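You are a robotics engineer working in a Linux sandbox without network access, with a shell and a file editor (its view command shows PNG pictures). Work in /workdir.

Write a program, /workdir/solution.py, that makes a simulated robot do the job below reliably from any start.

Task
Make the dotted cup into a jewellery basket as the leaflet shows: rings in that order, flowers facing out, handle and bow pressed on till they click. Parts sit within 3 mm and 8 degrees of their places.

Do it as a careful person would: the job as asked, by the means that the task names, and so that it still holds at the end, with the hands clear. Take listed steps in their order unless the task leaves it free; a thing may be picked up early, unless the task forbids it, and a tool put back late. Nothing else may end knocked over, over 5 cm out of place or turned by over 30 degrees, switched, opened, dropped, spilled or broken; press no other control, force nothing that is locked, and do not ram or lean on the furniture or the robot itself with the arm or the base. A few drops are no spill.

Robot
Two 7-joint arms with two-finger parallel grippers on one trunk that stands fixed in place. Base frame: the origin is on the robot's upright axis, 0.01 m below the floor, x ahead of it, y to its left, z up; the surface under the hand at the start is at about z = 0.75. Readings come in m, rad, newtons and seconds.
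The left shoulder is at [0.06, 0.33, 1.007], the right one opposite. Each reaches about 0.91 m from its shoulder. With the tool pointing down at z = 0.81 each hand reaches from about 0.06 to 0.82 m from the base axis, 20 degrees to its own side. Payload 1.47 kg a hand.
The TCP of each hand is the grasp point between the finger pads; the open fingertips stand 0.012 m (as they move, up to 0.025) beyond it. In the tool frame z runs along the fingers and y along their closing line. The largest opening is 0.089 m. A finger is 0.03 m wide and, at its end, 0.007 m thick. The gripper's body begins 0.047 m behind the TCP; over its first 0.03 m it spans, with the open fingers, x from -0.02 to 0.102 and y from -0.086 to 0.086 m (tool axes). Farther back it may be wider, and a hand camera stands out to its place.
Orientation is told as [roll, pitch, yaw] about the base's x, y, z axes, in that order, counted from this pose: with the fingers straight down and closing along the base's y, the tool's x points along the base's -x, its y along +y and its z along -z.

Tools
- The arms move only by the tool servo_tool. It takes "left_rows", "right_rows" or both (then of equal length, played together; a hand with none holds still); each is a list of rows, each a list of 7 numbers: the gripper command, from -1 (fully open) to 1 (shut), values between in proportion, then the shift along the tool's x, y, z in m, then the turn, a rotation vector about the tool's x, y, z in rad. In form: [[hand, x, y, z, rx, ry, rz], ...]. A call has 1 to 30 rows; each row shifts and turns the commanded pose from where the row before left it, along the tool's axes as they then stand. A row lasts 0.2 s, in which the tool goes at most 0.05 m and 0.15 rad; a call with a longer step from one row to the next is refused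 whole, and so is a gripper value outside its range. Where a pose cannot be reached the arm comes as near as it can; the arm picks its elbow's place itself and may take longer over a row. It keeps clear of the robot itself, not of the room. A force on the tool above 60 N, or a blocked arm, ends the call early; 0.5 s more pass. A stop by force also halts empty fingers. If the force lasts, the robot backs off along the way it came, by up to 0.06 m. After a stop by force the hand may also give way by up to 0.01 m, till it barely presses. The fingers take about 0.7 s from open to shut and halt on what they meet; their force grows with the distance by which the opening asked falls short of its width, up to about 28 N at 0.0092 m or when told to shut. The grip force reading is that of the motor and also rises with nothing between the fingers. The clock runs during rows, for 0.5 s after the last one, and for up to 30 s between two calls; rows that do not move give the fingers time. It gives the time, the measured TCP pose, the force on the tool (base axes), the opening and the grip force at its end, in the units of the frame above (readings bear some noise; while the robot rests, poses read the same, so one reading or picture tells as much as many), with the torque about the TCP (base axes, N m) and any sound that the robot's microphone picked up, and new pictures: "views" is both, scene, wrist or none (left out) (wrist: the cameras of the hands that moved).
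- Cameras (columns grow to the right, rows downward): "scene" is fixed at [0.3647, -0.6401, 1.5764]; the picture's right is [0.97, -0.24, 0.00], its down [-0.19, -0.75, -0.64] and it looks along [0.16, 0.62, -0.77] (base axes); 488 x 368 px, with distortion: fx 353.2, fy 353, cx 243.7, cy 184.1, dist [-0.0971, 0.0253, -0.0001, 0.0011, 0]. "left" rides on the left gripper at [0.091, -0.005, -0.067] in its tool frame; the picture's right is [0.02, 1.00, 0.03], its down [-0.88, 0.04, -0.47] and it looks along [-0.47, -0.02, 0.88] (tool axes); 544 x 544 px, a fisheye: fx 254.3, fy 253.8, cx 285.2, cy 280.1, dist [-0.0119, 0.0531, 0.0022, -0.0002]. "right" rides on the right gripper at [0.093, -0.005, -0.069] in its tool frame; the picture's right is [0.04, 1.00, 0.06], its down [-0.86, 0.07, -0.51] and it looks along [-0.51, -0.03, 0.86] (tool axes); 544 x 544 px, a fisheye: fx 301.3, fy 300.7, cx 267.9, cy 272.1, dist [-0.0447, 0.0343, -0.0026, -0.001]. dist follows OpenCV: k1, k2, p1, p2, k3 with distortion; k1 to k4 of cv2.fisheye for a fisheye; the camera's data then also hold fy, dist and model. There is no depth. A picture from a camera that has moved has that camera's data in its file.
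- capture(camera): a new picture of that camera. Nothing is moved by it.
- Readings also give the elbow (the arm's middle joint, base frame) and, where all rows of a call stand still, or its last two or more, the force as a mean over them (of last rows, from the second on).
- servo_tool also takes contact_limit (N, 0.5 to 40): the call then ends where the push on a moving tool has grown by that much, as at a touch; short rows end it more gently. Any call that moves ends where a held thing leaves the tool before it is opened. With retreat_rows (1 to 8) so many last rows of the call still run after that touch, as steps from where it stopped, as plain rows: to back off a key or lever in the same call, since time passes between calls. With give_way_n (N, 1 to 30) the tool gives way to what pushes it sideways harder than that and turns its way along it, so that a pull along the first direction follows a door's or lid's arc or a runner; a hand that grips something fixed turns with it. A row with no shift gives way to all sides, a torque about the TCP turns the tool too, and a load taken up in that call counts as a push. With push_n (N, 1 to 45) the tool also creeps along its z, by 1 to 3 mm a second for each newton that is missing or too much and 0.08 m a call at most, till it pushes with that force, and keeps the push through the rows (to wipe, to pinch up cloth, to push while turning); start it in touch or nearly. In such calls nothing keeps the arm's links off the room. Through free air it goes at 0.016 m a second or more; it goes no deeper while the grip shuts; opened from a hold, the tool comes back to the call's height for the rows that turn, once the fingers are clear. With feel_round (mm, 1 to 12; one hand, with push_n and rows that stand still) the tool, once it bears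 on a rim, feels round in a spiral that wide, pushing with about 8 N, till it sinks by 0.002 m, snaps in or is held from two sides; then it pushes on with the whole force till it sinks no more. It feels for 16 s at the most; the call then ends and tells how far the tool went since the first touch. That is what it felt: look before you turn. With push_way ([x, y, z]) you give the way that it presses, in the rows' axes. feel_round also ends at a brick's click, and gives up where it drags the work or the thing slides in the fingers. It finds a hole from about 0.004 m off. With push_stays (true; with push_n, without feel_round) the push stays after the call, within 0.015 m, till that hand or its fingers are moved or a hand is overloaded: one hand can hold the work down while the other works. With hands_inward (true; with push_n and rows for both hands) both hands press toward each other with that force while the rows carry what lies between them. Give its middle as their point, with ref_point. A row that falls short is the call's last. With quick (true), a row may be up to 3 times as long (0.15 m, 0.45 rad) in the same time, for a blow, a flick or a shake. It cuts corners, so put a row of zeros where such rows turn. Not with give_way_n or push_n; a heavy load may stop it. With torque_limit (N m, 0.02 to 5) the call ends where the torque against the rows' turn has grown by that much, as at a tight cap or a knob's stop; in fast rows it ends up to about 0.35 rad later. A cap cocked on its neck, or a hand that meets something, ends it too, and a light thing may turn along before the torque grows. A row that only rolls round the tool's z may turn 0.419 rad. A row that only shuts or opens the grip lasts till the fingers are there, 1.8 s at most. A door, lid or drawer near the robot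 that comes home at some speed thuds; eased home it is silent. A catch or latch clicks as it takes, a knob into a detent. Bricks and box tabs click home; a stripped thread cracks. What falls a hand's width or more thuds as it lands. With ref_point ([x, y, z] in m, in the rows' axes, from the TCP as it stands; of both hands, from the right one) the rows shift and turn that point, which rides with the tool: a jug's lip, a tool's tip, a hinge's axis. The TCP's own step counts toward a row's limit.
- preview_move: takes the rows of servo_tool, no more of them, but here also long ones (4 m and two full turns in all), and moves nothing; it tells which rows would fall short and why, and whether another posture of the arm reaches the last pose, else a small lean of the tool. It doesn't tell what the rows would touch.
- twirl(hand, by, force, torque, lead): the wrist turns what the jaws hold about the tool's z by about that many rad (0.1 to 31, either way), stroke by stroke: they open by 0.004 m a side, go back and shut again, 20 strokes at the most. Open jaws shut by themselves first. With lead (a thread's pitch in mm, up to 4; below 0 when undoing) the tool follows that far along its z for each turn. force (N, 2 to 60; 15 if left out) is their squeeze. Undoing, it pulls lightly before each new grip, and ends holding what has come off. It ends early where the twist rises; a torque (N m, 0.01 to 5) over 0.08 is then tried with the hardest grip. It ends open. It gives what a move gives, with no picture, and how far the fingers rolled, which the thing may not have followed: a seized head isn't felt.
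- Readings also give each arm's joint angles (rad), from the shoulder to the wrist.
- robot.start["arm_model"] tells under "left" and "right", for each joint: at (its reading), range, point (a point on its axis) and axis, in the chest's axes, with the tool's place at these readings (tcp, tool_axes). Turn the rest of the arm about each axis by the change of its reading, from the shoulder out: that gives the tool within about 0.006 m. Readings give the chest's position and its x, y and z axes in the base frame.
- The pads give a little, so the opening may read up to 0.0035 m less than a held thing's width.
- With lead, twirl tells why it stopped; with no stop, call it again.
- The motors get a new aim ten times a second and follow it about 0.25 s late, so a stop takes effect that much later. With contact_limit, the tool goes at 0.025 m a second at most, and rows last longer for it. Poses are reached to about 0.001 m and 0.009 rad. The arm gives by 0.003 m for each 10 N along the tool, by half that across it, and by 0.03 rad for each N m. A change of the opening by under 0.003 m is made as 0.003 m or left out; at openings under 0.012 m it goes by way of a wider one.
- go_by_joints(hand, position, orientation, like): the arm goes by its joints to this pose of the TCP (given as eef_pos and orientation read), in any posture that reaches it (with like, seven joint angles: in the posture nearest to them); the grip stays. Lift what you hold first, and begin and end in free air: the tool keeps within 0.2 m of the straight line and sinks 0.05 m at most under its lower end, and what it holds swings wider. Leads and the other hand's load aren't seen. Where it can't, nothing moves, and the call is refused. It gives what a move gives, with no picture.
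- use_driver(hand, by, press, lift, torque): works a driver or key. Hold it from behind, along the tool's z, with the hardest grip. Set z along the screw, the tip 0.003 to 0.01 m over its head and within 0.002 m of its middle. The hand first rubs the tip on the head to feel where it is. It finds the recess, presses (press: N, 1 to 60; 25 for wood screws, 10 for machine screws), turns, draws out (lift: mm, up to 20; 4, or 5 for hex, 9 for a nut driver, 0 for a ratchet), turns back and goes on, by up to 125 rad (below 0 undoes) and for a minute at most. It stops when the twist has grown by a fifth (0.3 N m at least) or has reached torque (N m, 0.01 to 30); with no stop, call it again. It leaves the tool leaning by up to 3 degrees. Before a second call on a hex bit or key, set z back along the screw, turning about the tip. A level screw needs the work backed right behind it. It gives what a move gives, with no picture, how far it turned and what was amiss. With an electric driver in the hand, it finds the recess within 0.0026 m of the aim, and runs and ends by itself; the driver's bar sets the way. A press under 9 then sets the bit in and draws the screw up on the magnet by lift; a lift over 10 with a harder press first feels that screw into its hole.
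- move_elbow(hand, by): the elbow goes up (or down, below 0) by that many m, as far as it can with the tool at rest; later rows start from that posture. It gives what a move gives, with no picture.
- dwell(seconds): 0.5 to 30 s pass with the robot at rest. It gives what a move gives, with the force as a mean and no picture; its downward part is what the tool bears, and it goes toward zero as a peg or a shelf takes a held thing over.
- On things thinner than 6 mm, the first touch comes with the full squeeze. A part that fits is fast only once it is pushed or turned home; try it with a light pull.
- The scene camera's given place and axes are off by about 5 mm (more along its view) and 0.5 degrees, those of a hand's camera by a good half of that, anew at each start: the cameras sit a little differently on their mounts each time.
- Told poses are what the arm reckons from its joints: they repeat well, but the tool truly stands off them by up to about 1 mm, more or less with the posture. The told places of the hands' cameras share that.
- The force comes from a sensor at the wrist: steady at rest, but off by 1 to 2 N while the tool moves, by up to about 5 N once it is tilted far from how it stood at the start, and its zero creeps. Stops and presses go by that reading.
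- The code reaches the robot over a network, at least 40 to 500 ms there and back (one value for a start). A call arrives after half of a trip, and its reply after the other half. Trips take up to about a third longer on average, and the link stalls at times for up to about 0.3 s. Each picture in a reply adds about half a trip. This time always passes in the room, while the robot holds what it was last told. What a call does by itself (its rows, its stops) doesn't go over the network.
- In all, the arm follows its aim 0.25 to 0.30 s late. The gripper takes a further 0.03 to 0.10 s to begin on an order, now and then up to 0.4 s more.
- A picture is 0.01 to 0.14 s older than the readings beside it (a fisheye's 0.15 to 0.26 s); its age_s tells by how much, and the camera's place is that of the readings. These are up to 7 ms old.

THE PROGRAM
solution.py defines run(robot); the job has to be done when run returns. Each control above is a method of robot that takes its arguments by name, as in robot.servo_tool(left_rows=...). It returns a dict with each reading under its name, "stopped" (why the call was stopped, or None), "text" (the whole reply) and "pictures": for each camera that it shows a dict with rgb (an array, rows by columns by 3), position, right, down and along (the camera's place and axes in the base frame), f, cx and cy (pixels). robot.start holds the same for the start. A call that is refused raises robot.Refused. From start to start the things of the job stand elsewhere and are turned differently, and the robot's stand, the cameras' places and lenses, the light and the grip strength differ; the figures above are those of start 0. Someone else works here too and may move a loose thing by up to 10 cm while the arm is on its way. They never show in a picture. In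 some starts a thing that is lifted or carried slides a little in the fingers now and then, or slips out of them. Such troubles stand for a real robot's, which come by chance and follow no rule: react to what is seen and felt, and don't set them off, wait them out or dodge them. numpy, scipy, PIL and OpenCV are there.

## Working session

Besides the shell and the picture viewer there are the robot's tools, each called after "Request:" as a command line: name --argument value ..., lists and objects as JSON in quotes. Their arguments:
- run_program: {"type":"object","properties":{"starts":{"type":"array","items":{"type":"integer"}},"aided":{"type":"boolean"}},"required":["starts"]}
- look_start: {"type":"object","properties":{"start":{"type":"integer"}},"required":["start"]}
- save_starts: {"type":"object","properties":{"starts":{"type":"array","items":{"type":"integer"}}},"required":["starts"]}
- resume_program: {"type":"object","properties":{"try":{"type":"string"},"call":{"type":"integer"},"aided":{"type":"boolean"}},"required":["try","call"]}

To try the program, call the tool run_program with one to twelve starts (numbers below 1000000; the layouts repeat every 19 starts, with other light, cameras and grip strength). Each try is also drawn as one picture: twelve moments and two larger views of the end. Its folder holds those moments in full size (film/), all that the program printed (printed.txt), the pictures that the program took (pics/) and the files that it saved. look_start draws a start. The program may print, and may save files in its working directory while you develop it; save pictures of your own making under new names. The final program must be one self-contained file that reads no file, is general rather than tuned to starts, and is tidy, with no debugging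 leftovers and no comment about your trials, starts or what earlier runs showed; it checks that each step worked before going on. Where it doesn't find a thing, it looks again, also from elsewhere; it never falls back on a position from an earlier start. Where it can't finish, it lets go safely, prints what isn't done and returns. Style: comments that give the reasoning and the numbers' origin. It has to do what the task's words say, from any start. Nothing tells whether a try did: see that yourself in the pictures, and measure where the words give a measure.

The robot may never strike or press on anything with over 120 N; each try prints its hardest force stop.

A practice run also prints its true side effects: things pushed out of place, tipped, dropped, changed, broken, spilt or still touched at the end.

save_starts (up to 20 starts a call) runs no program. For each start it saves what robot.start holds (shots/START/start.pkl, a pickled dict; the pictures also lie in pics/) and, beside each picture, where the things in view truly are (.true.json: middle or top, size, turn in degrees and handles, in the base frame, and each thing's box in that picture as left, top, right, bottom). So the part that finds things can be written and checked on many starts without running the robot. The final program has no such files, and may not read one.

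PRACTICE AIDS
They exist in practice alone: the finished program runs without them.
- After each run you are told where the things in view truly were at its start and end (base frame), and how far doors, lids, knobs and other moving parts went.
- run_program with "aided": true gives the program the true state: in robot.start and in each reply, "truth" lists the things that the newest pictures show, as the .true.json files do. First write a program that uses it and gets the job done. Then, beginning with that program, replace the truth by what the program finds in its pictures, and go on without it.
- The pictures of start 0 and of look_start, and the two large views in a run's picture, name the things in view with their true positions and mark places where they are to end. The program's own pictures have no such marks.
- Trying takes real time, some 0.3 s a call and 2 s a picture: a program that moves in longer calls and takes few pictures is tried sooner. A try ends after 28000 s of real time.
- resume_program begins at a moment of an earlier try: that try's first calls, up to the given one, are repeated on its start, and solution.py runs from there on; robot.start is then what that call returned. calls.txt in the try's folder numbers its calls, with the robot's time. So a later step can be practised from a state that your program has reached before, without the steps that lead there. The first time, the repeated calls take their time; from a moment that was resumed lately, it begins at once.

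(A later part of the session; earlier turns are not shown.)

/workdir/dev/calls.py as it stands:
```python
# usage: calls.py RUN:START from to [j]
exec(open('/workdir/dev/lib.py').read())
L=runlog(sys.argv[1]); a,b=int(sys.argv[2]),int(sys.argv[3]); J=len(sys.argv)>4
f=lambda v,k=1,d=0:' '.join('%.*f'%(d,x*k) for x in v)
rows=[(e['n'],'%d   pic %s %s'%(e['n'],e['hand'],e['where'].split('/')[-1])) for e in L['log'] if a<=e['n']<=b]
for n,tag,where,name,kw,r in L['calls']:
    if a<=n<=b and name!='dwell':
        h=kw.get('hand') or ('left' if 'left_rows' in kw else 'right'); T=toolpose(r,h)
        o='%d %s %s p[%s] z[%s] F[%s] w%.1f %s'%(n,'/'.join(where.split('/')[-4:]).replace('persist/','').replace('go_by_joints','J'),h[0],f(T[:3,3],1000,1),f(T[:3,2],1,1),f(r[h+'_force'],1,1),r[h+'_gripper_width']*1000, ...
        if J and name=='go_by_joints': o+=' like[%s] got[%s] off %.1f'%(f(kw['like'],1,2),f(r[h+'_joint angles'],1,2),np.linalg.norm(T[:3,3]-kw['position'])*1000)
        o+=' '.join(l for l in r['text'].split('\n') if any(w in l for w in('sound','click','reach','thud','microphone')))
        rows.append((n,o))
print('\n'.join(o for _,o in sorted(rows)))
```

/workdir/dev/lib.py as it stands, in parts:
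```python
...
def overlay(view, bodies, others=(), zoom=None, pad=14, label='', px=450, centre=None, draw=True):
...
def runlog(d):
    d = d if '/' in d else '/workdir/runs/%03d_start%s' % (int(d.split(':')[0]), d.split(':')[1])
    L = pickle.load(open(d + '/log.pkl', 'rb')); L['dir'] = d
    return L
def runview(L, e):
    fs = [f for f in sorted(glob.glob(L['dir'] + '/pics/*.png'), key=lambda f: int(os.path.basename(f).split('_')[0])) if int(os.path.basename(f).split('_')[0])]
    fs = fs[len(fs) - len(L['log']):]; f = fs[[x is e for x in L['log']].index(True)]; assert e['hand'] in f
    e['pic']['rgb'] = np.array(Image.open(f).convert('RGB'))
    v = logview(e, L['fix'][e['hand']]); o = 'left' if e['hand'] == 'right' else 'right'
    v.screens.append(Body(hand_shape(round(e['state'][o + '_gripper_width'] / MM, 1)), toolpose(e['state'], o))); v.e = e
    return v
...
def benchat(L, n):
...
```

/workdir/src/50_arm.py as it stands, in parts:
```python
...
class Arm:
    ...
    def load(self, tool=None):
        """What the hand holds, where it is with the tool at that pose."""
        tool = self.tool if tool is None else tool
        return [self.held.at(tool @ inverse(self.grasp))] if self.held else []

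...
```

Request:
run_program --starts '[361,362,363,364,365,366,367,368,369,370,371,372]'

```text
start 361: the program ran to its end; ended at 1600 s after 905 calls; force stops 0; side effects: none; picture: runs/045_start361/film.png
truly, at the start (base frame, m): basket body middle [0.631, 0.037, 0.774], turned -88.0 degrees; ring post middle [0.707, 0.161, 0.777], turned -99.0 degrees; wide gold ring middle [0.557, 0.164, 0.765], turned -87.0 degrees; blue stone ring middle [0.624, 0.166, 0.765], turned 124.0 degrees; red stone ring middle [0.622, 0.233, 0.765], turned 159.0 degrees; wide silver ring middle [0.555, 0.231, 0.765], turned 175.0 degrees; white flower peg middle [0.475, -0.36, 0.76], turned -165.0 degrees; yellow flower peg middle [0.549, -0.177, 0.765], turned -41.0 degrees; arched handle middle [0.627, -0.286, 0.801], turned -97.0 degrees; white bow middle [0.72, -0.32, 0.76], turned 27.0 degrees; ring board middle [0.632, 0.233, 0.758], turned -89.0 degrees; trim board middle [0.596, -0.321, 0.762], turned -97.0 degrees
truly, at the end (base frame, m): basket body middle [0.402, -0.002, 0.774], turned -86.0 degrees; ring post middle [0.402, -0.002, 0.777], turned -122.0 degrees; white flower peg middle [0.364, -0.004, 0.798], turned -86.0 degrees; yellow flower peg middle [0.441, 0.001, 0.798], turned 93.0 degrees; arched handle middle [0.402, -0.002, 0.822], turned 94.0 degrees; white bow middle [0.402, -0.002, 0.869], turned -86.0 degrees; trim board middle [0.596, -0.321, 0.762], turned -97.0 degrees; ring board middle [0.632, 0.233, 0.758], turned -89.0 degrees
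Setback: the bow did not go home.
Setback: the bow did not go home.
The basket is finished.

start 362: the program ran to its end; ended at 1378 s after 845 calls; force stops 0; side effects: none; picture: runs/045_start362/film.png
truly, at the start (base frame, m): basket body middle [0.668, 0.041, 0.756], turned -78.0 degrees; ring post middle [0.757, 0.155, 0.759], turned -100.0 degrees; wide gold ring middle [0.624, 0.274, 0.747], turned -115.0 degrees; blue stone ring middle [0.686, 0.252, 0.747], turned -91.0 degrees; red stone ring middle [0.602, 0.211, 0.747], turned -42.0 degrees; wide silver ring middle [0.664, 0.189, 0.747], turned 151.0 degrees; white flower peg middle [0.519, -0.257, 0.747], turned 39.0 degrees; yellow flower peg middle [0.586, -0.236, 0.742], turned -117.0 degrees; arched handle middle [0.693, -0.249, 0.782], turned -96.0 degrees; white bow middle [0.734, -0.153, 0.737], turned 147.0 degrees; trim board middle [0.664, -0.284, 0.745], turned -96.0 degrees; ring board middle [0.695, 0.249, 0.74], turned -109.0 degrees
truly, at the end (base frame, m): basket body middle [0.412, 0.0, 0.756], turned -87.0 degrees; ring post middle [0.411, 0.001, 0.759], turned -37.0 degrees; wide silver ring middle [0.411, 0.002, 0.76], turned 108.0 degrees; white flower peg middle [0.373, -0.002, 0.78], turned -86.0 degrees; yellow flower peg middle [0.45, 0.003, 0.78], turned 95.0 degrees; arched handle middle [0.412, 0.0, 0.803], turned 93.0 degrees; white bow middle [0.412, 0.0, 0.85], turned -87.0 degrees; trim board middle [0.663, -0.284, 0.745], turned -96.0 degrees
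The basket is finished.

start 363: the program ran to its end; ended at 1384 s after 742 calls; force stops 0; side effects: none; picture: runs/045_start363/film.png
truly, at the start (base frame, m): basket body middle [0.689, -0.093, 0.758], turned -87.0 degrees; ring post middle [0.755, 0.164, 0.762], turned 15.0 degrees; wide gold ring middle [0.703, 0.149, 0.749], turned -80.0 degrees; blue stone ring middle [0.634, 0.157, 0.749], turned -80.0 degrees; red stone ring middle [0.695, 0.079, 0.749], turned 132.0 degrees; wide silver ring middle [0.625, 0.088, 0.749], turned 138.0 degrees; white flower peg middle [0.512, -0.332, 0.743], turned 125.0 degrees; yellow flower peg middle [0.599, -0.365, 0.743], turned -126.0 degrees; arched handle middle [0.664, -0.267, 0.786], turned -112.0 degrees; white bow middle [0.671, -0.338, 0.743], turned 166.0 degrees; trim board middle [0.624, -0.293, 0.746], turned -112.0 degrees; ring board middle [0.713, 0.148, 0.742], turned -97.0 degrees
truly, at the end (base frame, m): basket body middle [0.421, -0.001, 0.758], turned -89.0 degrees; ring post middle [0.421, -0.001, 0.762], turned -123.0 degrees; wide gold ring middle [0.422, -0.002, 0.745], turned -133.0 degrees; blue stone ring middle [0.421, 0.0, 0.751], turned -134.0 degrees; red stone ring middle [0.421, 0.0, 0.757], turned 84.0 degrees; wide silver ring middle [0.421, 0.0, 0.763], turned 109.0 degrees; white flower peg middle [0.381, -0.002, 0.784], turned -88.0 degrees; yellow flower peg middle [0.462, 0.0, 0.784], turned 90.0 degrees; arched handle middle [0.421, -0.001, 0.808], turned 91.0 degrees; white bow middle [0.421, -0.001, 0.857], turned -88.0 degrees; trim board middle [0.624, -0.294, 0.746], turned -112.0 degrees
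truly, parts that move: teal box back wall turns from 90 (shut) to 0 (open) degrees: -0 at the start, -0 to -0 on the way, -0 at the end; teal box front wall turns from 90 (shut) to 0 (open) degrees: -0 at the start, -0 to -0 on the way, -0 at the end
The basket is finished.

start 364: the program ran to its end; ended at 1369 s after 877 calls; force stops 0; side effects: none; picture: runs/045_start364/film.png
truly, at the start (base frame, m): basket body middle [0.717, -0.238, 0.761], turned -97.0 degrees; ring post middle [0.794, -0.046, 0.764], turned 109.0 degrees; wide gold ring middle [0.722, 0.056, 0.75], turned 70.0 degrees; blue stone ring middle [0.706, -0.016, 0.75], turned 86.0 degrees; red stone ring middle [0.65, 0.073, 0.75], turned 119.0 degrees; wide silver ring middle [0.633, 0.0, 0.75], turned 138.0 degrees; white flower peg middle [0.441, -0.481, 0.75], turned 130.0 degrees; yellow flower peg middle [0.606, -0.504, 0.745], turned 54.0 degrees; arched handle middle [0.631, -0.52, 0.79], turned -110.0 degrees; white bow middle [0.51, -0.562, 0.745], turned -99.0 degrees; ring board middle [0.733, 0.054, 0.743], turned -103.0 degrees; trim board middle [0.588, -0.549, 0.748], turned -110.0 degrees
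truly, at the end (base frame, m): basket body middle [0.439, -0.017, 0.761], turned -89.0 degrees; ring post middle [0.439, -0.017, 0.764], turned -85.0 degrees; wide silver ring middle [0.44, -0.018, 0.765], turned 140.0 degrees; white flower peg middle [0.396, -0.018, 0.787], turned -89.0 degrees; yellow flower peg middle [0.482, -0.016, 0.787], turned 92.0 degrees; arched handle middle [0.439, -0.017, 0.814], turned 91.0 degrees; white bow middle [0.439, -0.017, 0.866], turned -89.0 degrees; trim board middle [0.59, -0.549, 0.748], turned -110.0 degrees
Setback: the yellow flower peg is not where it was.
The basket is finished.

start 365: the program ran to its end; ended at 1270 s after 772 calls; force stops 0; side effects: none; picture: runs/045_start365/film.png
truly, at the start (base frame, m): basket body middle [0.712, -0.04, 0.776], turned -84.0 degrees; ring post middle [0.688, 0.332, 0.78], turned -58.0 degrees; wide gold ring middle [0.629, 0.25, 0.766], turned -105.0 degrees; blue stone ring middle [0.7, 0.22, 0.766], turned 91.0 degrees; red stone ring middle [0.599, 0.18, 0.766], turned -51.0 degrees; wide silver ring middle [0.668, 0.15, 0.766], turned 160.0 degrees; white flower peg middle [0.427, -0.299, 0.76], turned 2.0 degrees; yellow flower peg middle [0.581, -0.403, 0.76], turned -62.0 degrees; arched handle middle [0.62, -0.263, 0.806], turned -109.0 degrees; white bow middle [0.571, -0.237, 0.76], turned 27.0 degrees; trim board middle [0.578, -0.294, 0.763], turned -109.0 degrees
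truly, at the end (base frame, m): basket body middle [0.413, 0.0, 0.776], turned -88.0 degrees; ring post middle [0.412, 0.0, 0.78], turned -69.0 degrees; white flower peg middle [0.37, -0.002, 0.804], turned -88.0 degrees; yellow flower peg middle [0.457, 0.002, 0.804], turned 93.0 degrees; arched handle middle [0.413, 0.0, 0.83], turned 92.0 degrees; white bow middle [0.413, 0.0, 0.883], turned -87.0 degrees; trim board middle [0.578, -0.294, 0.763], turned -109.0 degrees
The basket is finished.

start 366: the program ran to its end; ended at 1376 s after 835 calls; force stops 0; side effects: none; picture: runs/045_start366/film.png
truly, at the start (base frame, m): basket body middle [0.685, 0.124, 0.757], turned -96.0 degrees; ring post middle [0.812, 0.378, 0.76], turned 45.0 degrees; wide gold ring middle [0.692, 0.336, 0.747], turned 91.0 degrees; blue stone ring middle [0.627, 0.262, 0.747], turned 107.0 degrees; red stone ring middle [0.697, 0.267, 0.747], turned -19.0 degrees; wide silver ring middle [0.622, 0.331, 0.747], turned 176.0 degrees; white flower peg middle [0.513, -0.19, 0.747], turned 16.0 degrees; yellow flower peg middle [0.81, -0.132, 0.742], turned 49.0 degrees; arched handle middle [0.703, -0.161, 0.784], turned -103.0 degrees; white bow middle [0.627, -0.292, 0.742], turned 165.0 degrees; trim board middle [0.667, -0.194, 0.745], turned -103.0 degrees; ring board middle [0.702, 0.337, 0.74], turned -86.0 degrees
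truly, at the end (base frame, m): basket body middle [0.441, -0.001, 0.757], turned -87.0 degrees; ring post middle [0.44, -0.001, 0.76], turned -147.0 degrees; wide gold ring middle [0.439, 0.001, 0.743], turned 4.0 degrees; blue stone ring middle [0.439, 0.0, 0.749], turned 108.0 degrees; red stone ring middle [0.439, 0.0, 0.755], turned -90.0 degrees; wide silver ring middle [0.44, -0.001, 0.761], turned 90.0 degrees; white flower peg middle [0.401, -0.004, 0.782], turned -85.0 degrees; yellow flower peg middle [0.481, 0.0, 0.782], turned 91.0 degrees; arched handle middle [0.441, -0.001, 0.807], turned 93.0 degrees; white bow middle [0.441, -0.001, 0.856], turned -87.0 degrees
The basket is finished.

start 367: the program ran to its end; ended at 1476 s after 790 calls; force stops 0; side effects: none; picture: runs/045_start367/film.png
truly, at the start (base frame, m): basket body middle [0.713, 0.106, 0.765], turned -53.0 degrees; ring post middle [0.733, 0.307, 0.768], turned -95.0 degrees; wide gold ring middle [0.581, 0.347, 0.756], turned -70.0 degrees; blue stone ring middle [0.646, 0.361, 0.756], turned -50.0 degrees; red stone ring middle [0.66, 0.296, 0.756], turned 169.0 degrees; wide silver ring middle [0.595, 0.282, 0.756], turned -10.0 degrees; white flower peg middle [0.643, -0.296, 0.756], turned 138.0 degrees; yellow flower peg middle [0.707, -0.146, 0.751], turned 102.0 degrees; arched handle middle [0.786, -0.172, 0.791], turned -112.0 degrees; white bow middle [0.703, -0.255, 0.751], turned 82.0 degrees; ring board middle [0.656, 0.363, 0.749], turned -78.0 degrees
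truly, at the end (base frame, m): basket body middle [0.432, 0.021, 0.765], turned -90.0 degrees; ring post middle [0.431, 0.021, 0.768], turned -155.0 degrees; wide gold ring middle [0.431, 0.021, 0.752], turned -138.0 degrees; blue stone ring middle [0.431, 0.023, 0.758], turned -97.0 degrees; red stone ring middle [0.431, 0.022, 0.763], turned 122.0 degrees; wide silver ring middle [0.431, 0.022, 0.769], turned -74.0 degrees; white flower peg middle [0.393, 0.022, 0.789], turned -92.0 degrees; yellow flower peg middle [0.47, 0.021, 0.789], turned 89.0 degrees; arched handle middle [0.432, 0.021, 0.812], turned -90.0 degrees; white bow middle [0.432, 0.021, 0.859], turned -89.0 degrees; ring board middle [0.656, 0.363, 0.749], turned -78.0 degrees
The basket is finished.

start 368: the program ran to its end; ended at 1773 s after 921 calls; force stops 0; side effects: none; picture: runs/045_start368/film.png
truly, at the start (base frame, m): basket body middle [0.711, 0.067, 0.759], turned -120.0 degrees; ring post middle [0.754, 0.362, 0.763], turned 77.0 degrees; wide gold ring middle [0.661, 0.311, 0.75], turned -81.0 degrees; blue stone ring middle [0.613, 0.228, 0.75], turned -47.0 degrees; red stone ring middle [0.678, 0.246, 0.75], turned 161.0 degrees; wide silver ring middle [0.596, 0.294, 0.75], turned 8.0 degrees; white flower peg middle [0.581, -0.299, 0.75], turned -47.0 degrees; yellow flower peg middle [0.701, -0.169, 0.745], turned -167.0 degrees; arched handle middle [0.747, -0.189, 0.786], turned -85.0 degrees; white bow middle [0.634, -0.139, 0.745], turned 138.0 degrees; ring board middle [0.67, 0.313, 0.743], turned -75.0 degrees; trim board middle [0.723, -0.23, 0.748], turned -85.0 degrees
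truly, at the end (base frame, m): basket body middle [0.421, 0.001, 0.759], turned -89.0 degrees; ring post middle [0.42, 0.002, 0.763], turned 19.0 degrees; wide silver ring middle [0.42, 0.001, 0.764], turned -50.0 degrees; white flower peg middle [0.382, 0.0, 0.784], turned -87.0 degrees; yellow flower peg middle [0.459, 0.003, 0.784], turned 90.0 degrees; arched handle middle [0.421, 0.001, 0.808], turned 91.0 degrees; white bow middle [0.421, 0.001, 0.855], turned -89.0 degrees; ring board middle [0.67, 0.313, 0.743], turned -75.0 degrees
Setback: the yellow flower peg slipped out of the fingers.
Setback: the bow slipped out of the fingers.
The basket is finished.

start 369: the program ran to its end; ended at 1194 s after 760 calls; force stops 0; side effects: none; picture: runs/045_start369/film.png
truly, at the start (base frame, m): basket body middle [0.645, 0.005, 0.763], turned -104.0 degrees; ring post middle [0.546, 0.388, 0.767], turned -74.0 degrees; wide gold ring middle [0.529, 0.212, 0.754], turned 85.0 degrees; blue stone ring middle [0.531, 0.278, 0.754], turned 97.0 degrees; red stone ring middle [0.595, 0.211, 0.754], turned -57.0 degrees; wide silver ring middle [0.596, 0.277, 0.754], turned 175.0 degrees; white flower peg middle [0.52, -0.281, 0.745], turned 119.0 degrees; yellow flower peg middle [0.7, -0.169, 0.749], turned -26.0 degrees; arched handle middle [0.673, -0.206, 0.789], turned -67.0 degrees; white bow middle [0.633, -0.358, 0.749], turned -15.0 degrees; ring board middle [0.606, 0.276, 0.748], turned -91.0 degrees; trim board middle [0.664, -0.251, 0.752], turned -67.0 degrees
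truly, at the end (base frame, m): basket body middle [0.401, 0.0, 0.763], turned -88.0 degrees; ring post middle [0.401, 0.001, 0.767], turned -118.0 degrees; wide silver ring middle [0.401, 0.001, 0.767], turned 112.0 degrees; white flower peg middle [0.363, -0.001, 0.787], turned -87.0 degrees; yellow flower peg middle [0.439, 0.001, 0.787], turned 91.0 degrees; arched handle middle [0.401, 0.0, 0.81], turned 92.0 degrees; white bow middle [0.401, 0.0, 0.856], turned -88.0 degrees; ring board middle [0.606, 0.276, 0.748], turned -91.0 degrees; trim board middle [0.663, -0.25, 0.752], turned -67.0 degrees
Setback: the yellow flower peg is not where it was.
The basket is finished.

start 370: the program ran to its end; ended at 1774 s after 1029 calls; force stops 0; side effects: none; picture: runs/045_start370/film.png
truly, at the start (base frame, m): basket body middle [0.693, 0.028, 0.757], turned -65.0 degrees; ring post middle [0.703, 0.206, 0.76], turned 102.0 degrees; wide gold ring middle [0.544, 0.229, 0.748], turned -69.0 degrees; blue stone ring middle [0.609, 0.231, 0.748], turned 112.0 degrees; red stone ring middle [0.542, 0.294, 0.748], turned -54.0 degrees; wide silver ring middle [0.607, 0.296, 0.748], turned -23.0 degrees; white flower peg middle [0.521, -0.208, 0.743], turned -39.0 degrees; yellow flower peg middle [0.657, -0.227, 0.743], turned -71.0 degrees; arched handle middle [0.634, -0.168, 0.783], turned -73.0 degrees; white bow middle [0.66, -0.345, 0.738], turned -49.0 degrees; trim board middle [0.62, -0.211, 0.746], turned -73.0 degrees; ring board middle [0.616, 0.297, 0.742], turned -88.0 degrees
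truly, at the end (base frame, m): basket body middle [0.4, -0.001, 0.757], turned -90.0 degrees; ring post middle [0.4, -0.002, 0.76], turned 70.0 degrees; wide gold ring middle [0.399, -0.002, 0.744], turned -146.0 degrees; blue stone ring middle [0.399, -0.002, 0.75], turned 50.0 degrees; red stone ring middle [0.4, -0.002, 0.755], turned -115.0 degrees; wide silver ring middle [0.4, -0.001, 0.761], turned -78.0 degrees; white flower peg middle [0.363, -0.001, 0.78], turned -89.0 degrees; yellow flower peg middle [0.437, -0.001, 0.78], turned 89.0 degrees; arched handle middle [0.4, -0.001, 0.803], turned 90.0 degrees; white bow middle [0.4, -0.001, 0.849], turned -89.0 degrees; ring board middle [0.616, 0.297, 0.742], turned -88.0 degrees; trim board middle [0.62, -0.211, 0.746], turned -73.0 degrees
Setback: the gold ring slipped out of the fingers.
Setback: the white flower peg slipped out of the fingers.
The basket is finished.

start 371: the program ran to its end; ended at 1335 s after 876 calls; force stops 0; side effects: none; picture: runs/045_start371/film.png
truly, at the start (base frame, m): basket body middle [0.722, 0.083, 0.763], turned -76.0 degrees; ring post middle [0.839, 0.26, 0.767], turned 60.0 degrees; wide gold ring middle [0.737, 0.194, 0.754], turned 77.0 degrees; blue stone ring middle [0.666, 0.199, 0.754], turned -78.0 degrees; red stone ring middle [0.742, 0.264, 0.754], turned -44.0 degrees; wide silver ring middle [0.671, 0.269, 0.754], turned -17.0 degrees; white flower peg middle [0.575, -0.277, 0.747], turned -35.0 degrees; yellow flower peg middle [0.666, -0.138, 0.748], turned 163.0 degrees; arched handle middle [0.748, -0.143, 0.791], turned -91.0 degrees; white bow middle [0.738, -0.256, 0.748], turned -15.0 degrees; white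 t-shirt middle [0.596, -0.729, 0.765], its own corners (two of the hem, then the upper outer ends) [[0.659, -0.748, 0.739], [0.632, -0.66, 0.739], [0.603, -0.632, 0.739], [0.638, -0.812, 0.739]], the middle of its top edge [0.497, -0.705, 0.739], 20% lying open
truly, at the end (base frame, m): basket body middle [0.46, -0.002, 0.763], turned -85.0 degrees; ring post middle [0.46, -0.001, 0.767], turned -87.0 degrees; wide silver ring middle [0.459, -0.002, 0.768], turned -72.0 degrees; white flower peg middle [0.419, -0.005, 0.789], turned -86.0 degrees; yellow flower peg middle [0.501, 0.002, 0.789], turned 95.0 degrees; arched handle middle [0.46, -0.001, 0.814], turned -85.0 degrees; white bow middle [0.46, -0.001, 0.863], turned 95.0 degrees
Setback: the white flower peg slipped out of the fingers.
Setback: the yellow flower peg slipped out of the fingers.
The basket is finished.

start 372: the program ran to its end; ended at 1429 s after 868 calls; force stops 0; side effects: none; picture: runs/045_start372/film.png
truly, at the start (base frame, m): basket body middle [0.684, -0.013, 0.77], turned -99.0 degrees; ring post middle [0.677, 0.311, 0.774], turned -134.0 degrees; wide gold ring middle [0.634, 0.19, 0.761], turned -86.0 degrees; blue stone ring middle [0.658, 0.254, 0.761], turned -87.0 degrees; red stone ring middle [0.572, 0.213, 0.761], turned 125.0 degrees; wide silver ring middle [0.595, 0.279, 0.761], turned -20.0 degrees; white flower peg middle [0.514, -0.332, 0.756], turned 158.0 degrees; yellow flower peg middle [0.614, -0.364, 0.756], turned 74.0 degrees; arched handle middle [0.677, -0.261, 0.797], turned -111.0 degrees; white bow middle [0.615, -0.173, 0.756], turned 7.0 degrees; trim board middle [0.638, -0.288, 0.759], turned -111.0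 degrees
truly, at the end (base frame, m): basket body middle [0.399, 0.001, 0.77], turned -90.0 degrees; ring post middle [0.399, 0.0, 0.774], turned -177.0 degrees; wide gold ring middle [0.399, -0.001, 0.757], turned -147.0 degrees; blue stone ring middle [0.399, 0.0, 0.763], turned -144.0 degrees; red stone ring middle [0.399, 0.001, 0.769], turned 77.0 degrees; wide silver ring middle [0.399, 0.001, 0.775], turned -137.0 degrees; white flower peg middle [0.36, 0.0, 0.795], turned -89.0 degrees; yellow flower peg middle [0.438, 0.0, 0.795], turned 90.0 degrees; arched handle middle [0.399, 0.001, 0.818], turned 90.0 degrees; white bow middle [0.399, 0.001, 0.866], turned -89.0 degrees; trim board middle [0.638, -0.288, 0.759], turned -111.0 degrees; ring board middle [0.667, 0.251, 0.754], turned -109.0 degrees
Setback: the yellow flower peg is not where it was.
The basket is finished.
```

View /workdir/runs/045_start365/film.png

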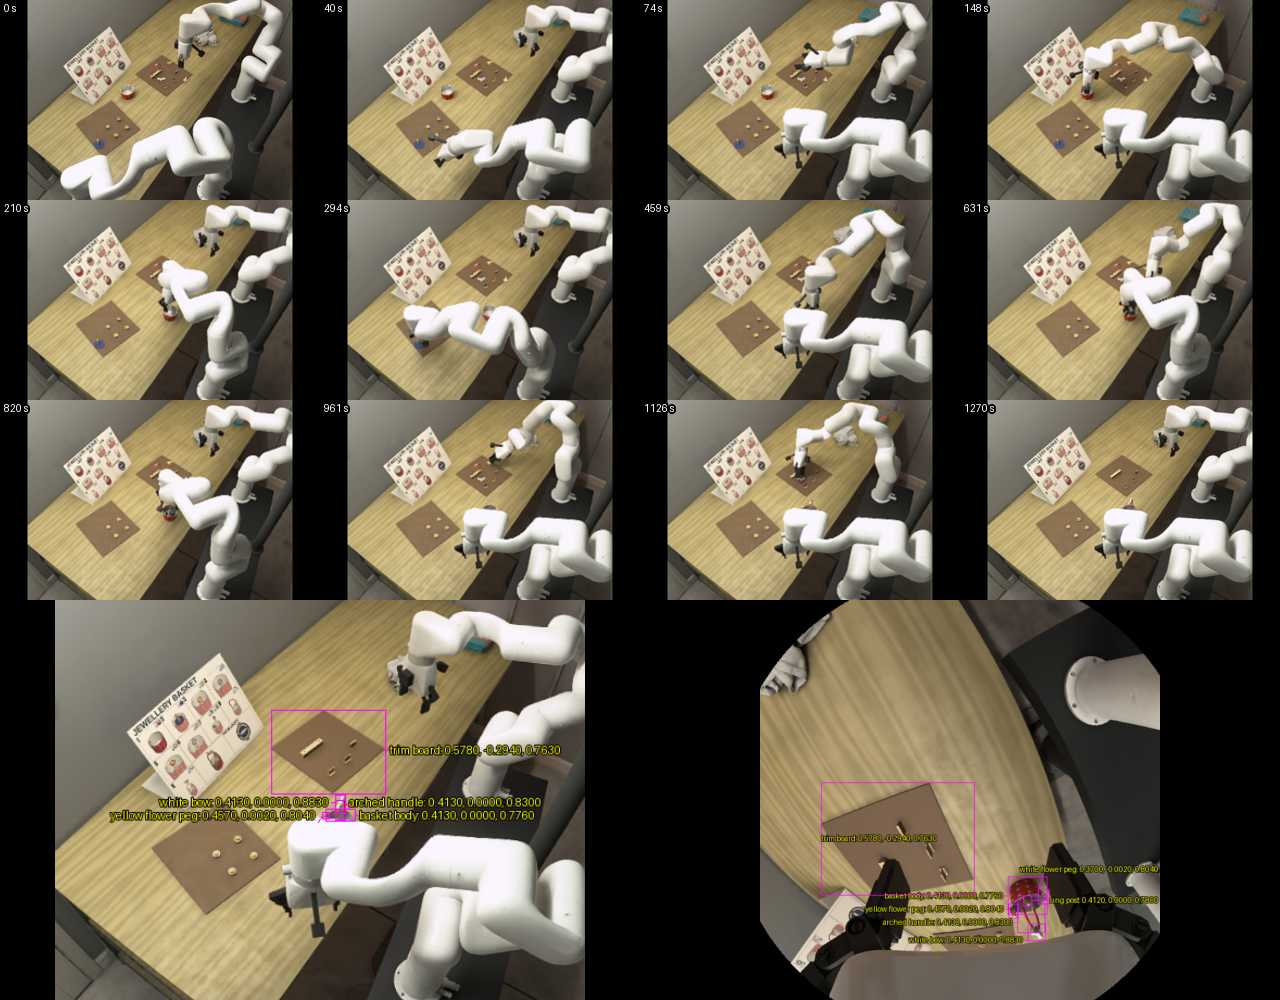

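```bash
cd /workdir; awk '/inspect bow/{f=1} f' runs/045_start361/notes.txt | grep -v review | cut -c1-120; grep -h "sits.*ring [0-9]" runs/045_start36[15]/notes.txt | cut -c1-70
```

```text
703: inspect bow 0.71 [ 0.72 -0.32  0.76]
707: take bow 0.7 False [-0.17  0.11  0.07]
711: take bow 0.66 False [0.16 0.1  0.23]
718: load bow 0.59 [ 0.27 -0.35 -0.85] 0.0
723: load bow 0.53 [-0.73 -0.45  0.2 ] 0.0
743: inspect bow 0.63 [ 0.4  -0.22  0.76]
748: take bow 0.62 False [ 0.14 -0.15 -0.14]
752: take bow 0.71 False [ 0.24 -0.17 -0.37]
759: load bow 0.59 [-1.85 -0.93  2.77] 0.0
768: load bow 0.57 [ 0.2   0.31 -1.03] 0.0
768: align bow [ -1.59  -0.19 -15.78] 0.43
772: load bow 0.6 [ 0.44 -0.16 -0.58] 0.0
772: align bow [-0.28 -0.03 -0.  ] 0.06
774: insert bow 7.43 False
775: SETBACK the bow did not go home
785: load bow 0.57 [ 0.32  0.02 -0.29] 0.0
785: align bow [ -0.71  -0.15 -14.72] 0.06
789: load bow 0.59 [ 0.17  0.13 -0.18] 0.0
789: align bow [-0.02  0.29 -0.08] 0.06
791: insert bow 7.03 False
792: SETBACK the bow did not go home
801: load bow 0.55 [ 0.23 -0.23  0.95] 0.0
818: inspect bow 0.63 [ 0.4  -0.22  0.75]
824: take bow 0.68 False [-0.1  -0.28 -0.1 ]
828: take bow 0.68 False [-0.13 -0.53 -0.25]
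835: load bow 0.67 [-0.6  -0.51  0.4 ] 0.0
844: load bow 0.63 [ 0.77 -0.09 -1.63] 0.0
844: align bow [ -0.69  -0.31 -15.39] 0.1
848: load bow 0.6 [ 0.45  0.05 -0.63] 0.0
848: align bow [-0.15 -0.04 -0.15] 0.02
850: insert bow 1.38 False
858: press False 11.1 [ 0.26  0.33 -1.2 ]
875: press True 11.5 [ 0.06 -0.35 -1.9 ]
888: sits bow 0.72 [ 1.24  0.43 -0.07]
903: sits white flower peg 0.61 [-0.17  0.17 -0.37]
903: sits yellow flower peg 0.62 [ 0.33  0.33 -0.32]
359: sits gold ring 0.89 [0.66 1.58 0.  ]
407: sits blue stone ring 0.72 [-0.49  0.63  0.  ]
455: sits red stone ring 0.75 [0.04 0.63 0.  ]
506: sits silver ring 0.69 [-0.01 -0.02  0.  ]
339: sits gold ring 0.89 [-0.42  0.11  0.  ]
391: sits blue stone ring 0.82 [-0.2   0.95  0.  ]
439: sits red stone ring 0.74 [0.09 0.54 0.  ]
488: sits silver ring 0.54 [-0.11  0.2   0.  ]
```

```bash
cd /workdir && grep -E "^(768|772|785|789|844|848): review cup" runs/045_start361/notes.txt; cat > dev/e12.py <<'E'
exec(open('/workdir/dev/lib.py').read())
L=runlog(sys.argv[1]); ims=[]
for n in map(int,sys.argv[2].split(',')):
    b=benchat(L,n); arm=[a for a in b.arms if a.held][0]; x=arm.load()[0]
    for e in [e for e in L['log'] if e['n']<=n][-2:]:
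        ims.append(overlay(runview(L,e),[x,b.cup],pad=25,px=500,centre=[x],label='%d %s'%(e['n'],e['hand'])))
out=Image.new('RGB',(500*(len(ims)//2),1000))
for k,im in enumerate(ims): out.paste(im,(k//2*500,k%2*500))
out.save('tmp/a.png')
E
python3 dev/e12.py 45:361 772,789,848; python3 dev/calls.py 45:361 772 777 | cut -c1-220;  python3 dev/calls.py 45:361 848 852 | cut -c1-220
```

```text
768: review cup 0.72 [-0.76 -0.68 -0.27] -86.46
772: review cup 0.72 [ 0.13  0.26 -0.02] -86.41
785: review cup 0.72 [-0.23 -0.23  0.03] -86.49
789: review cup 0.72 [ 0.15 -0.03 -0.12] -86.44
844: review cup 0.7 [0.13 0.08 0.03] -86.36
848: review cup 0.7 [ 0.1  -0.01 -0.06] -86.4
772   pic left align
773 install/align/line r p[424.4 0.4 880.3] z[-0.9 -0.1 -0.4] F[1.6 -0.1 0.7] w44.0 
774 install/insert/line r p[424.1 0.1 876.5] z[-0.9 -0.1 -0.4] F[1.9 0.0 1.7] w44.0 stopped in row 7 (right hand): the force on the tool changed by as much as was asked; the commanded pose now lies on the row's line, as 
775 install/insert/line r p[424.1 0.3 880.4] z[-0.9 -0.1 -0.4] F[1.6 -0.2 0.4] w44.0 
777 draw_back/park/travel/J l p[352.0 181.9 940.6] z[-0.2 -0.7 -0.7] F[0.1 -1.1 0.6] w88.8 
848   pic left align
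849 install/align/line r p[422.1 0.4 890.0] z[-0.7 -0.0 -0.7] F[1.2 -0.1 0.1] w44.0 
850 install/insert/line r p[421.9 0.4 879.7] z[-0.7 -0.0 -0.7] F[1.0 -0.2 1.6] w44.0 stopped in row 13 (right hand): the force on the tool changed by as much as was asked; the commanded pose now lies on the row's line, a
852 install/insert/press/line r p[421.9 0.5 879.5] z[-0.7 -0.0 -0.7] F[1.1 -0.1 2.8] w44.0 
```

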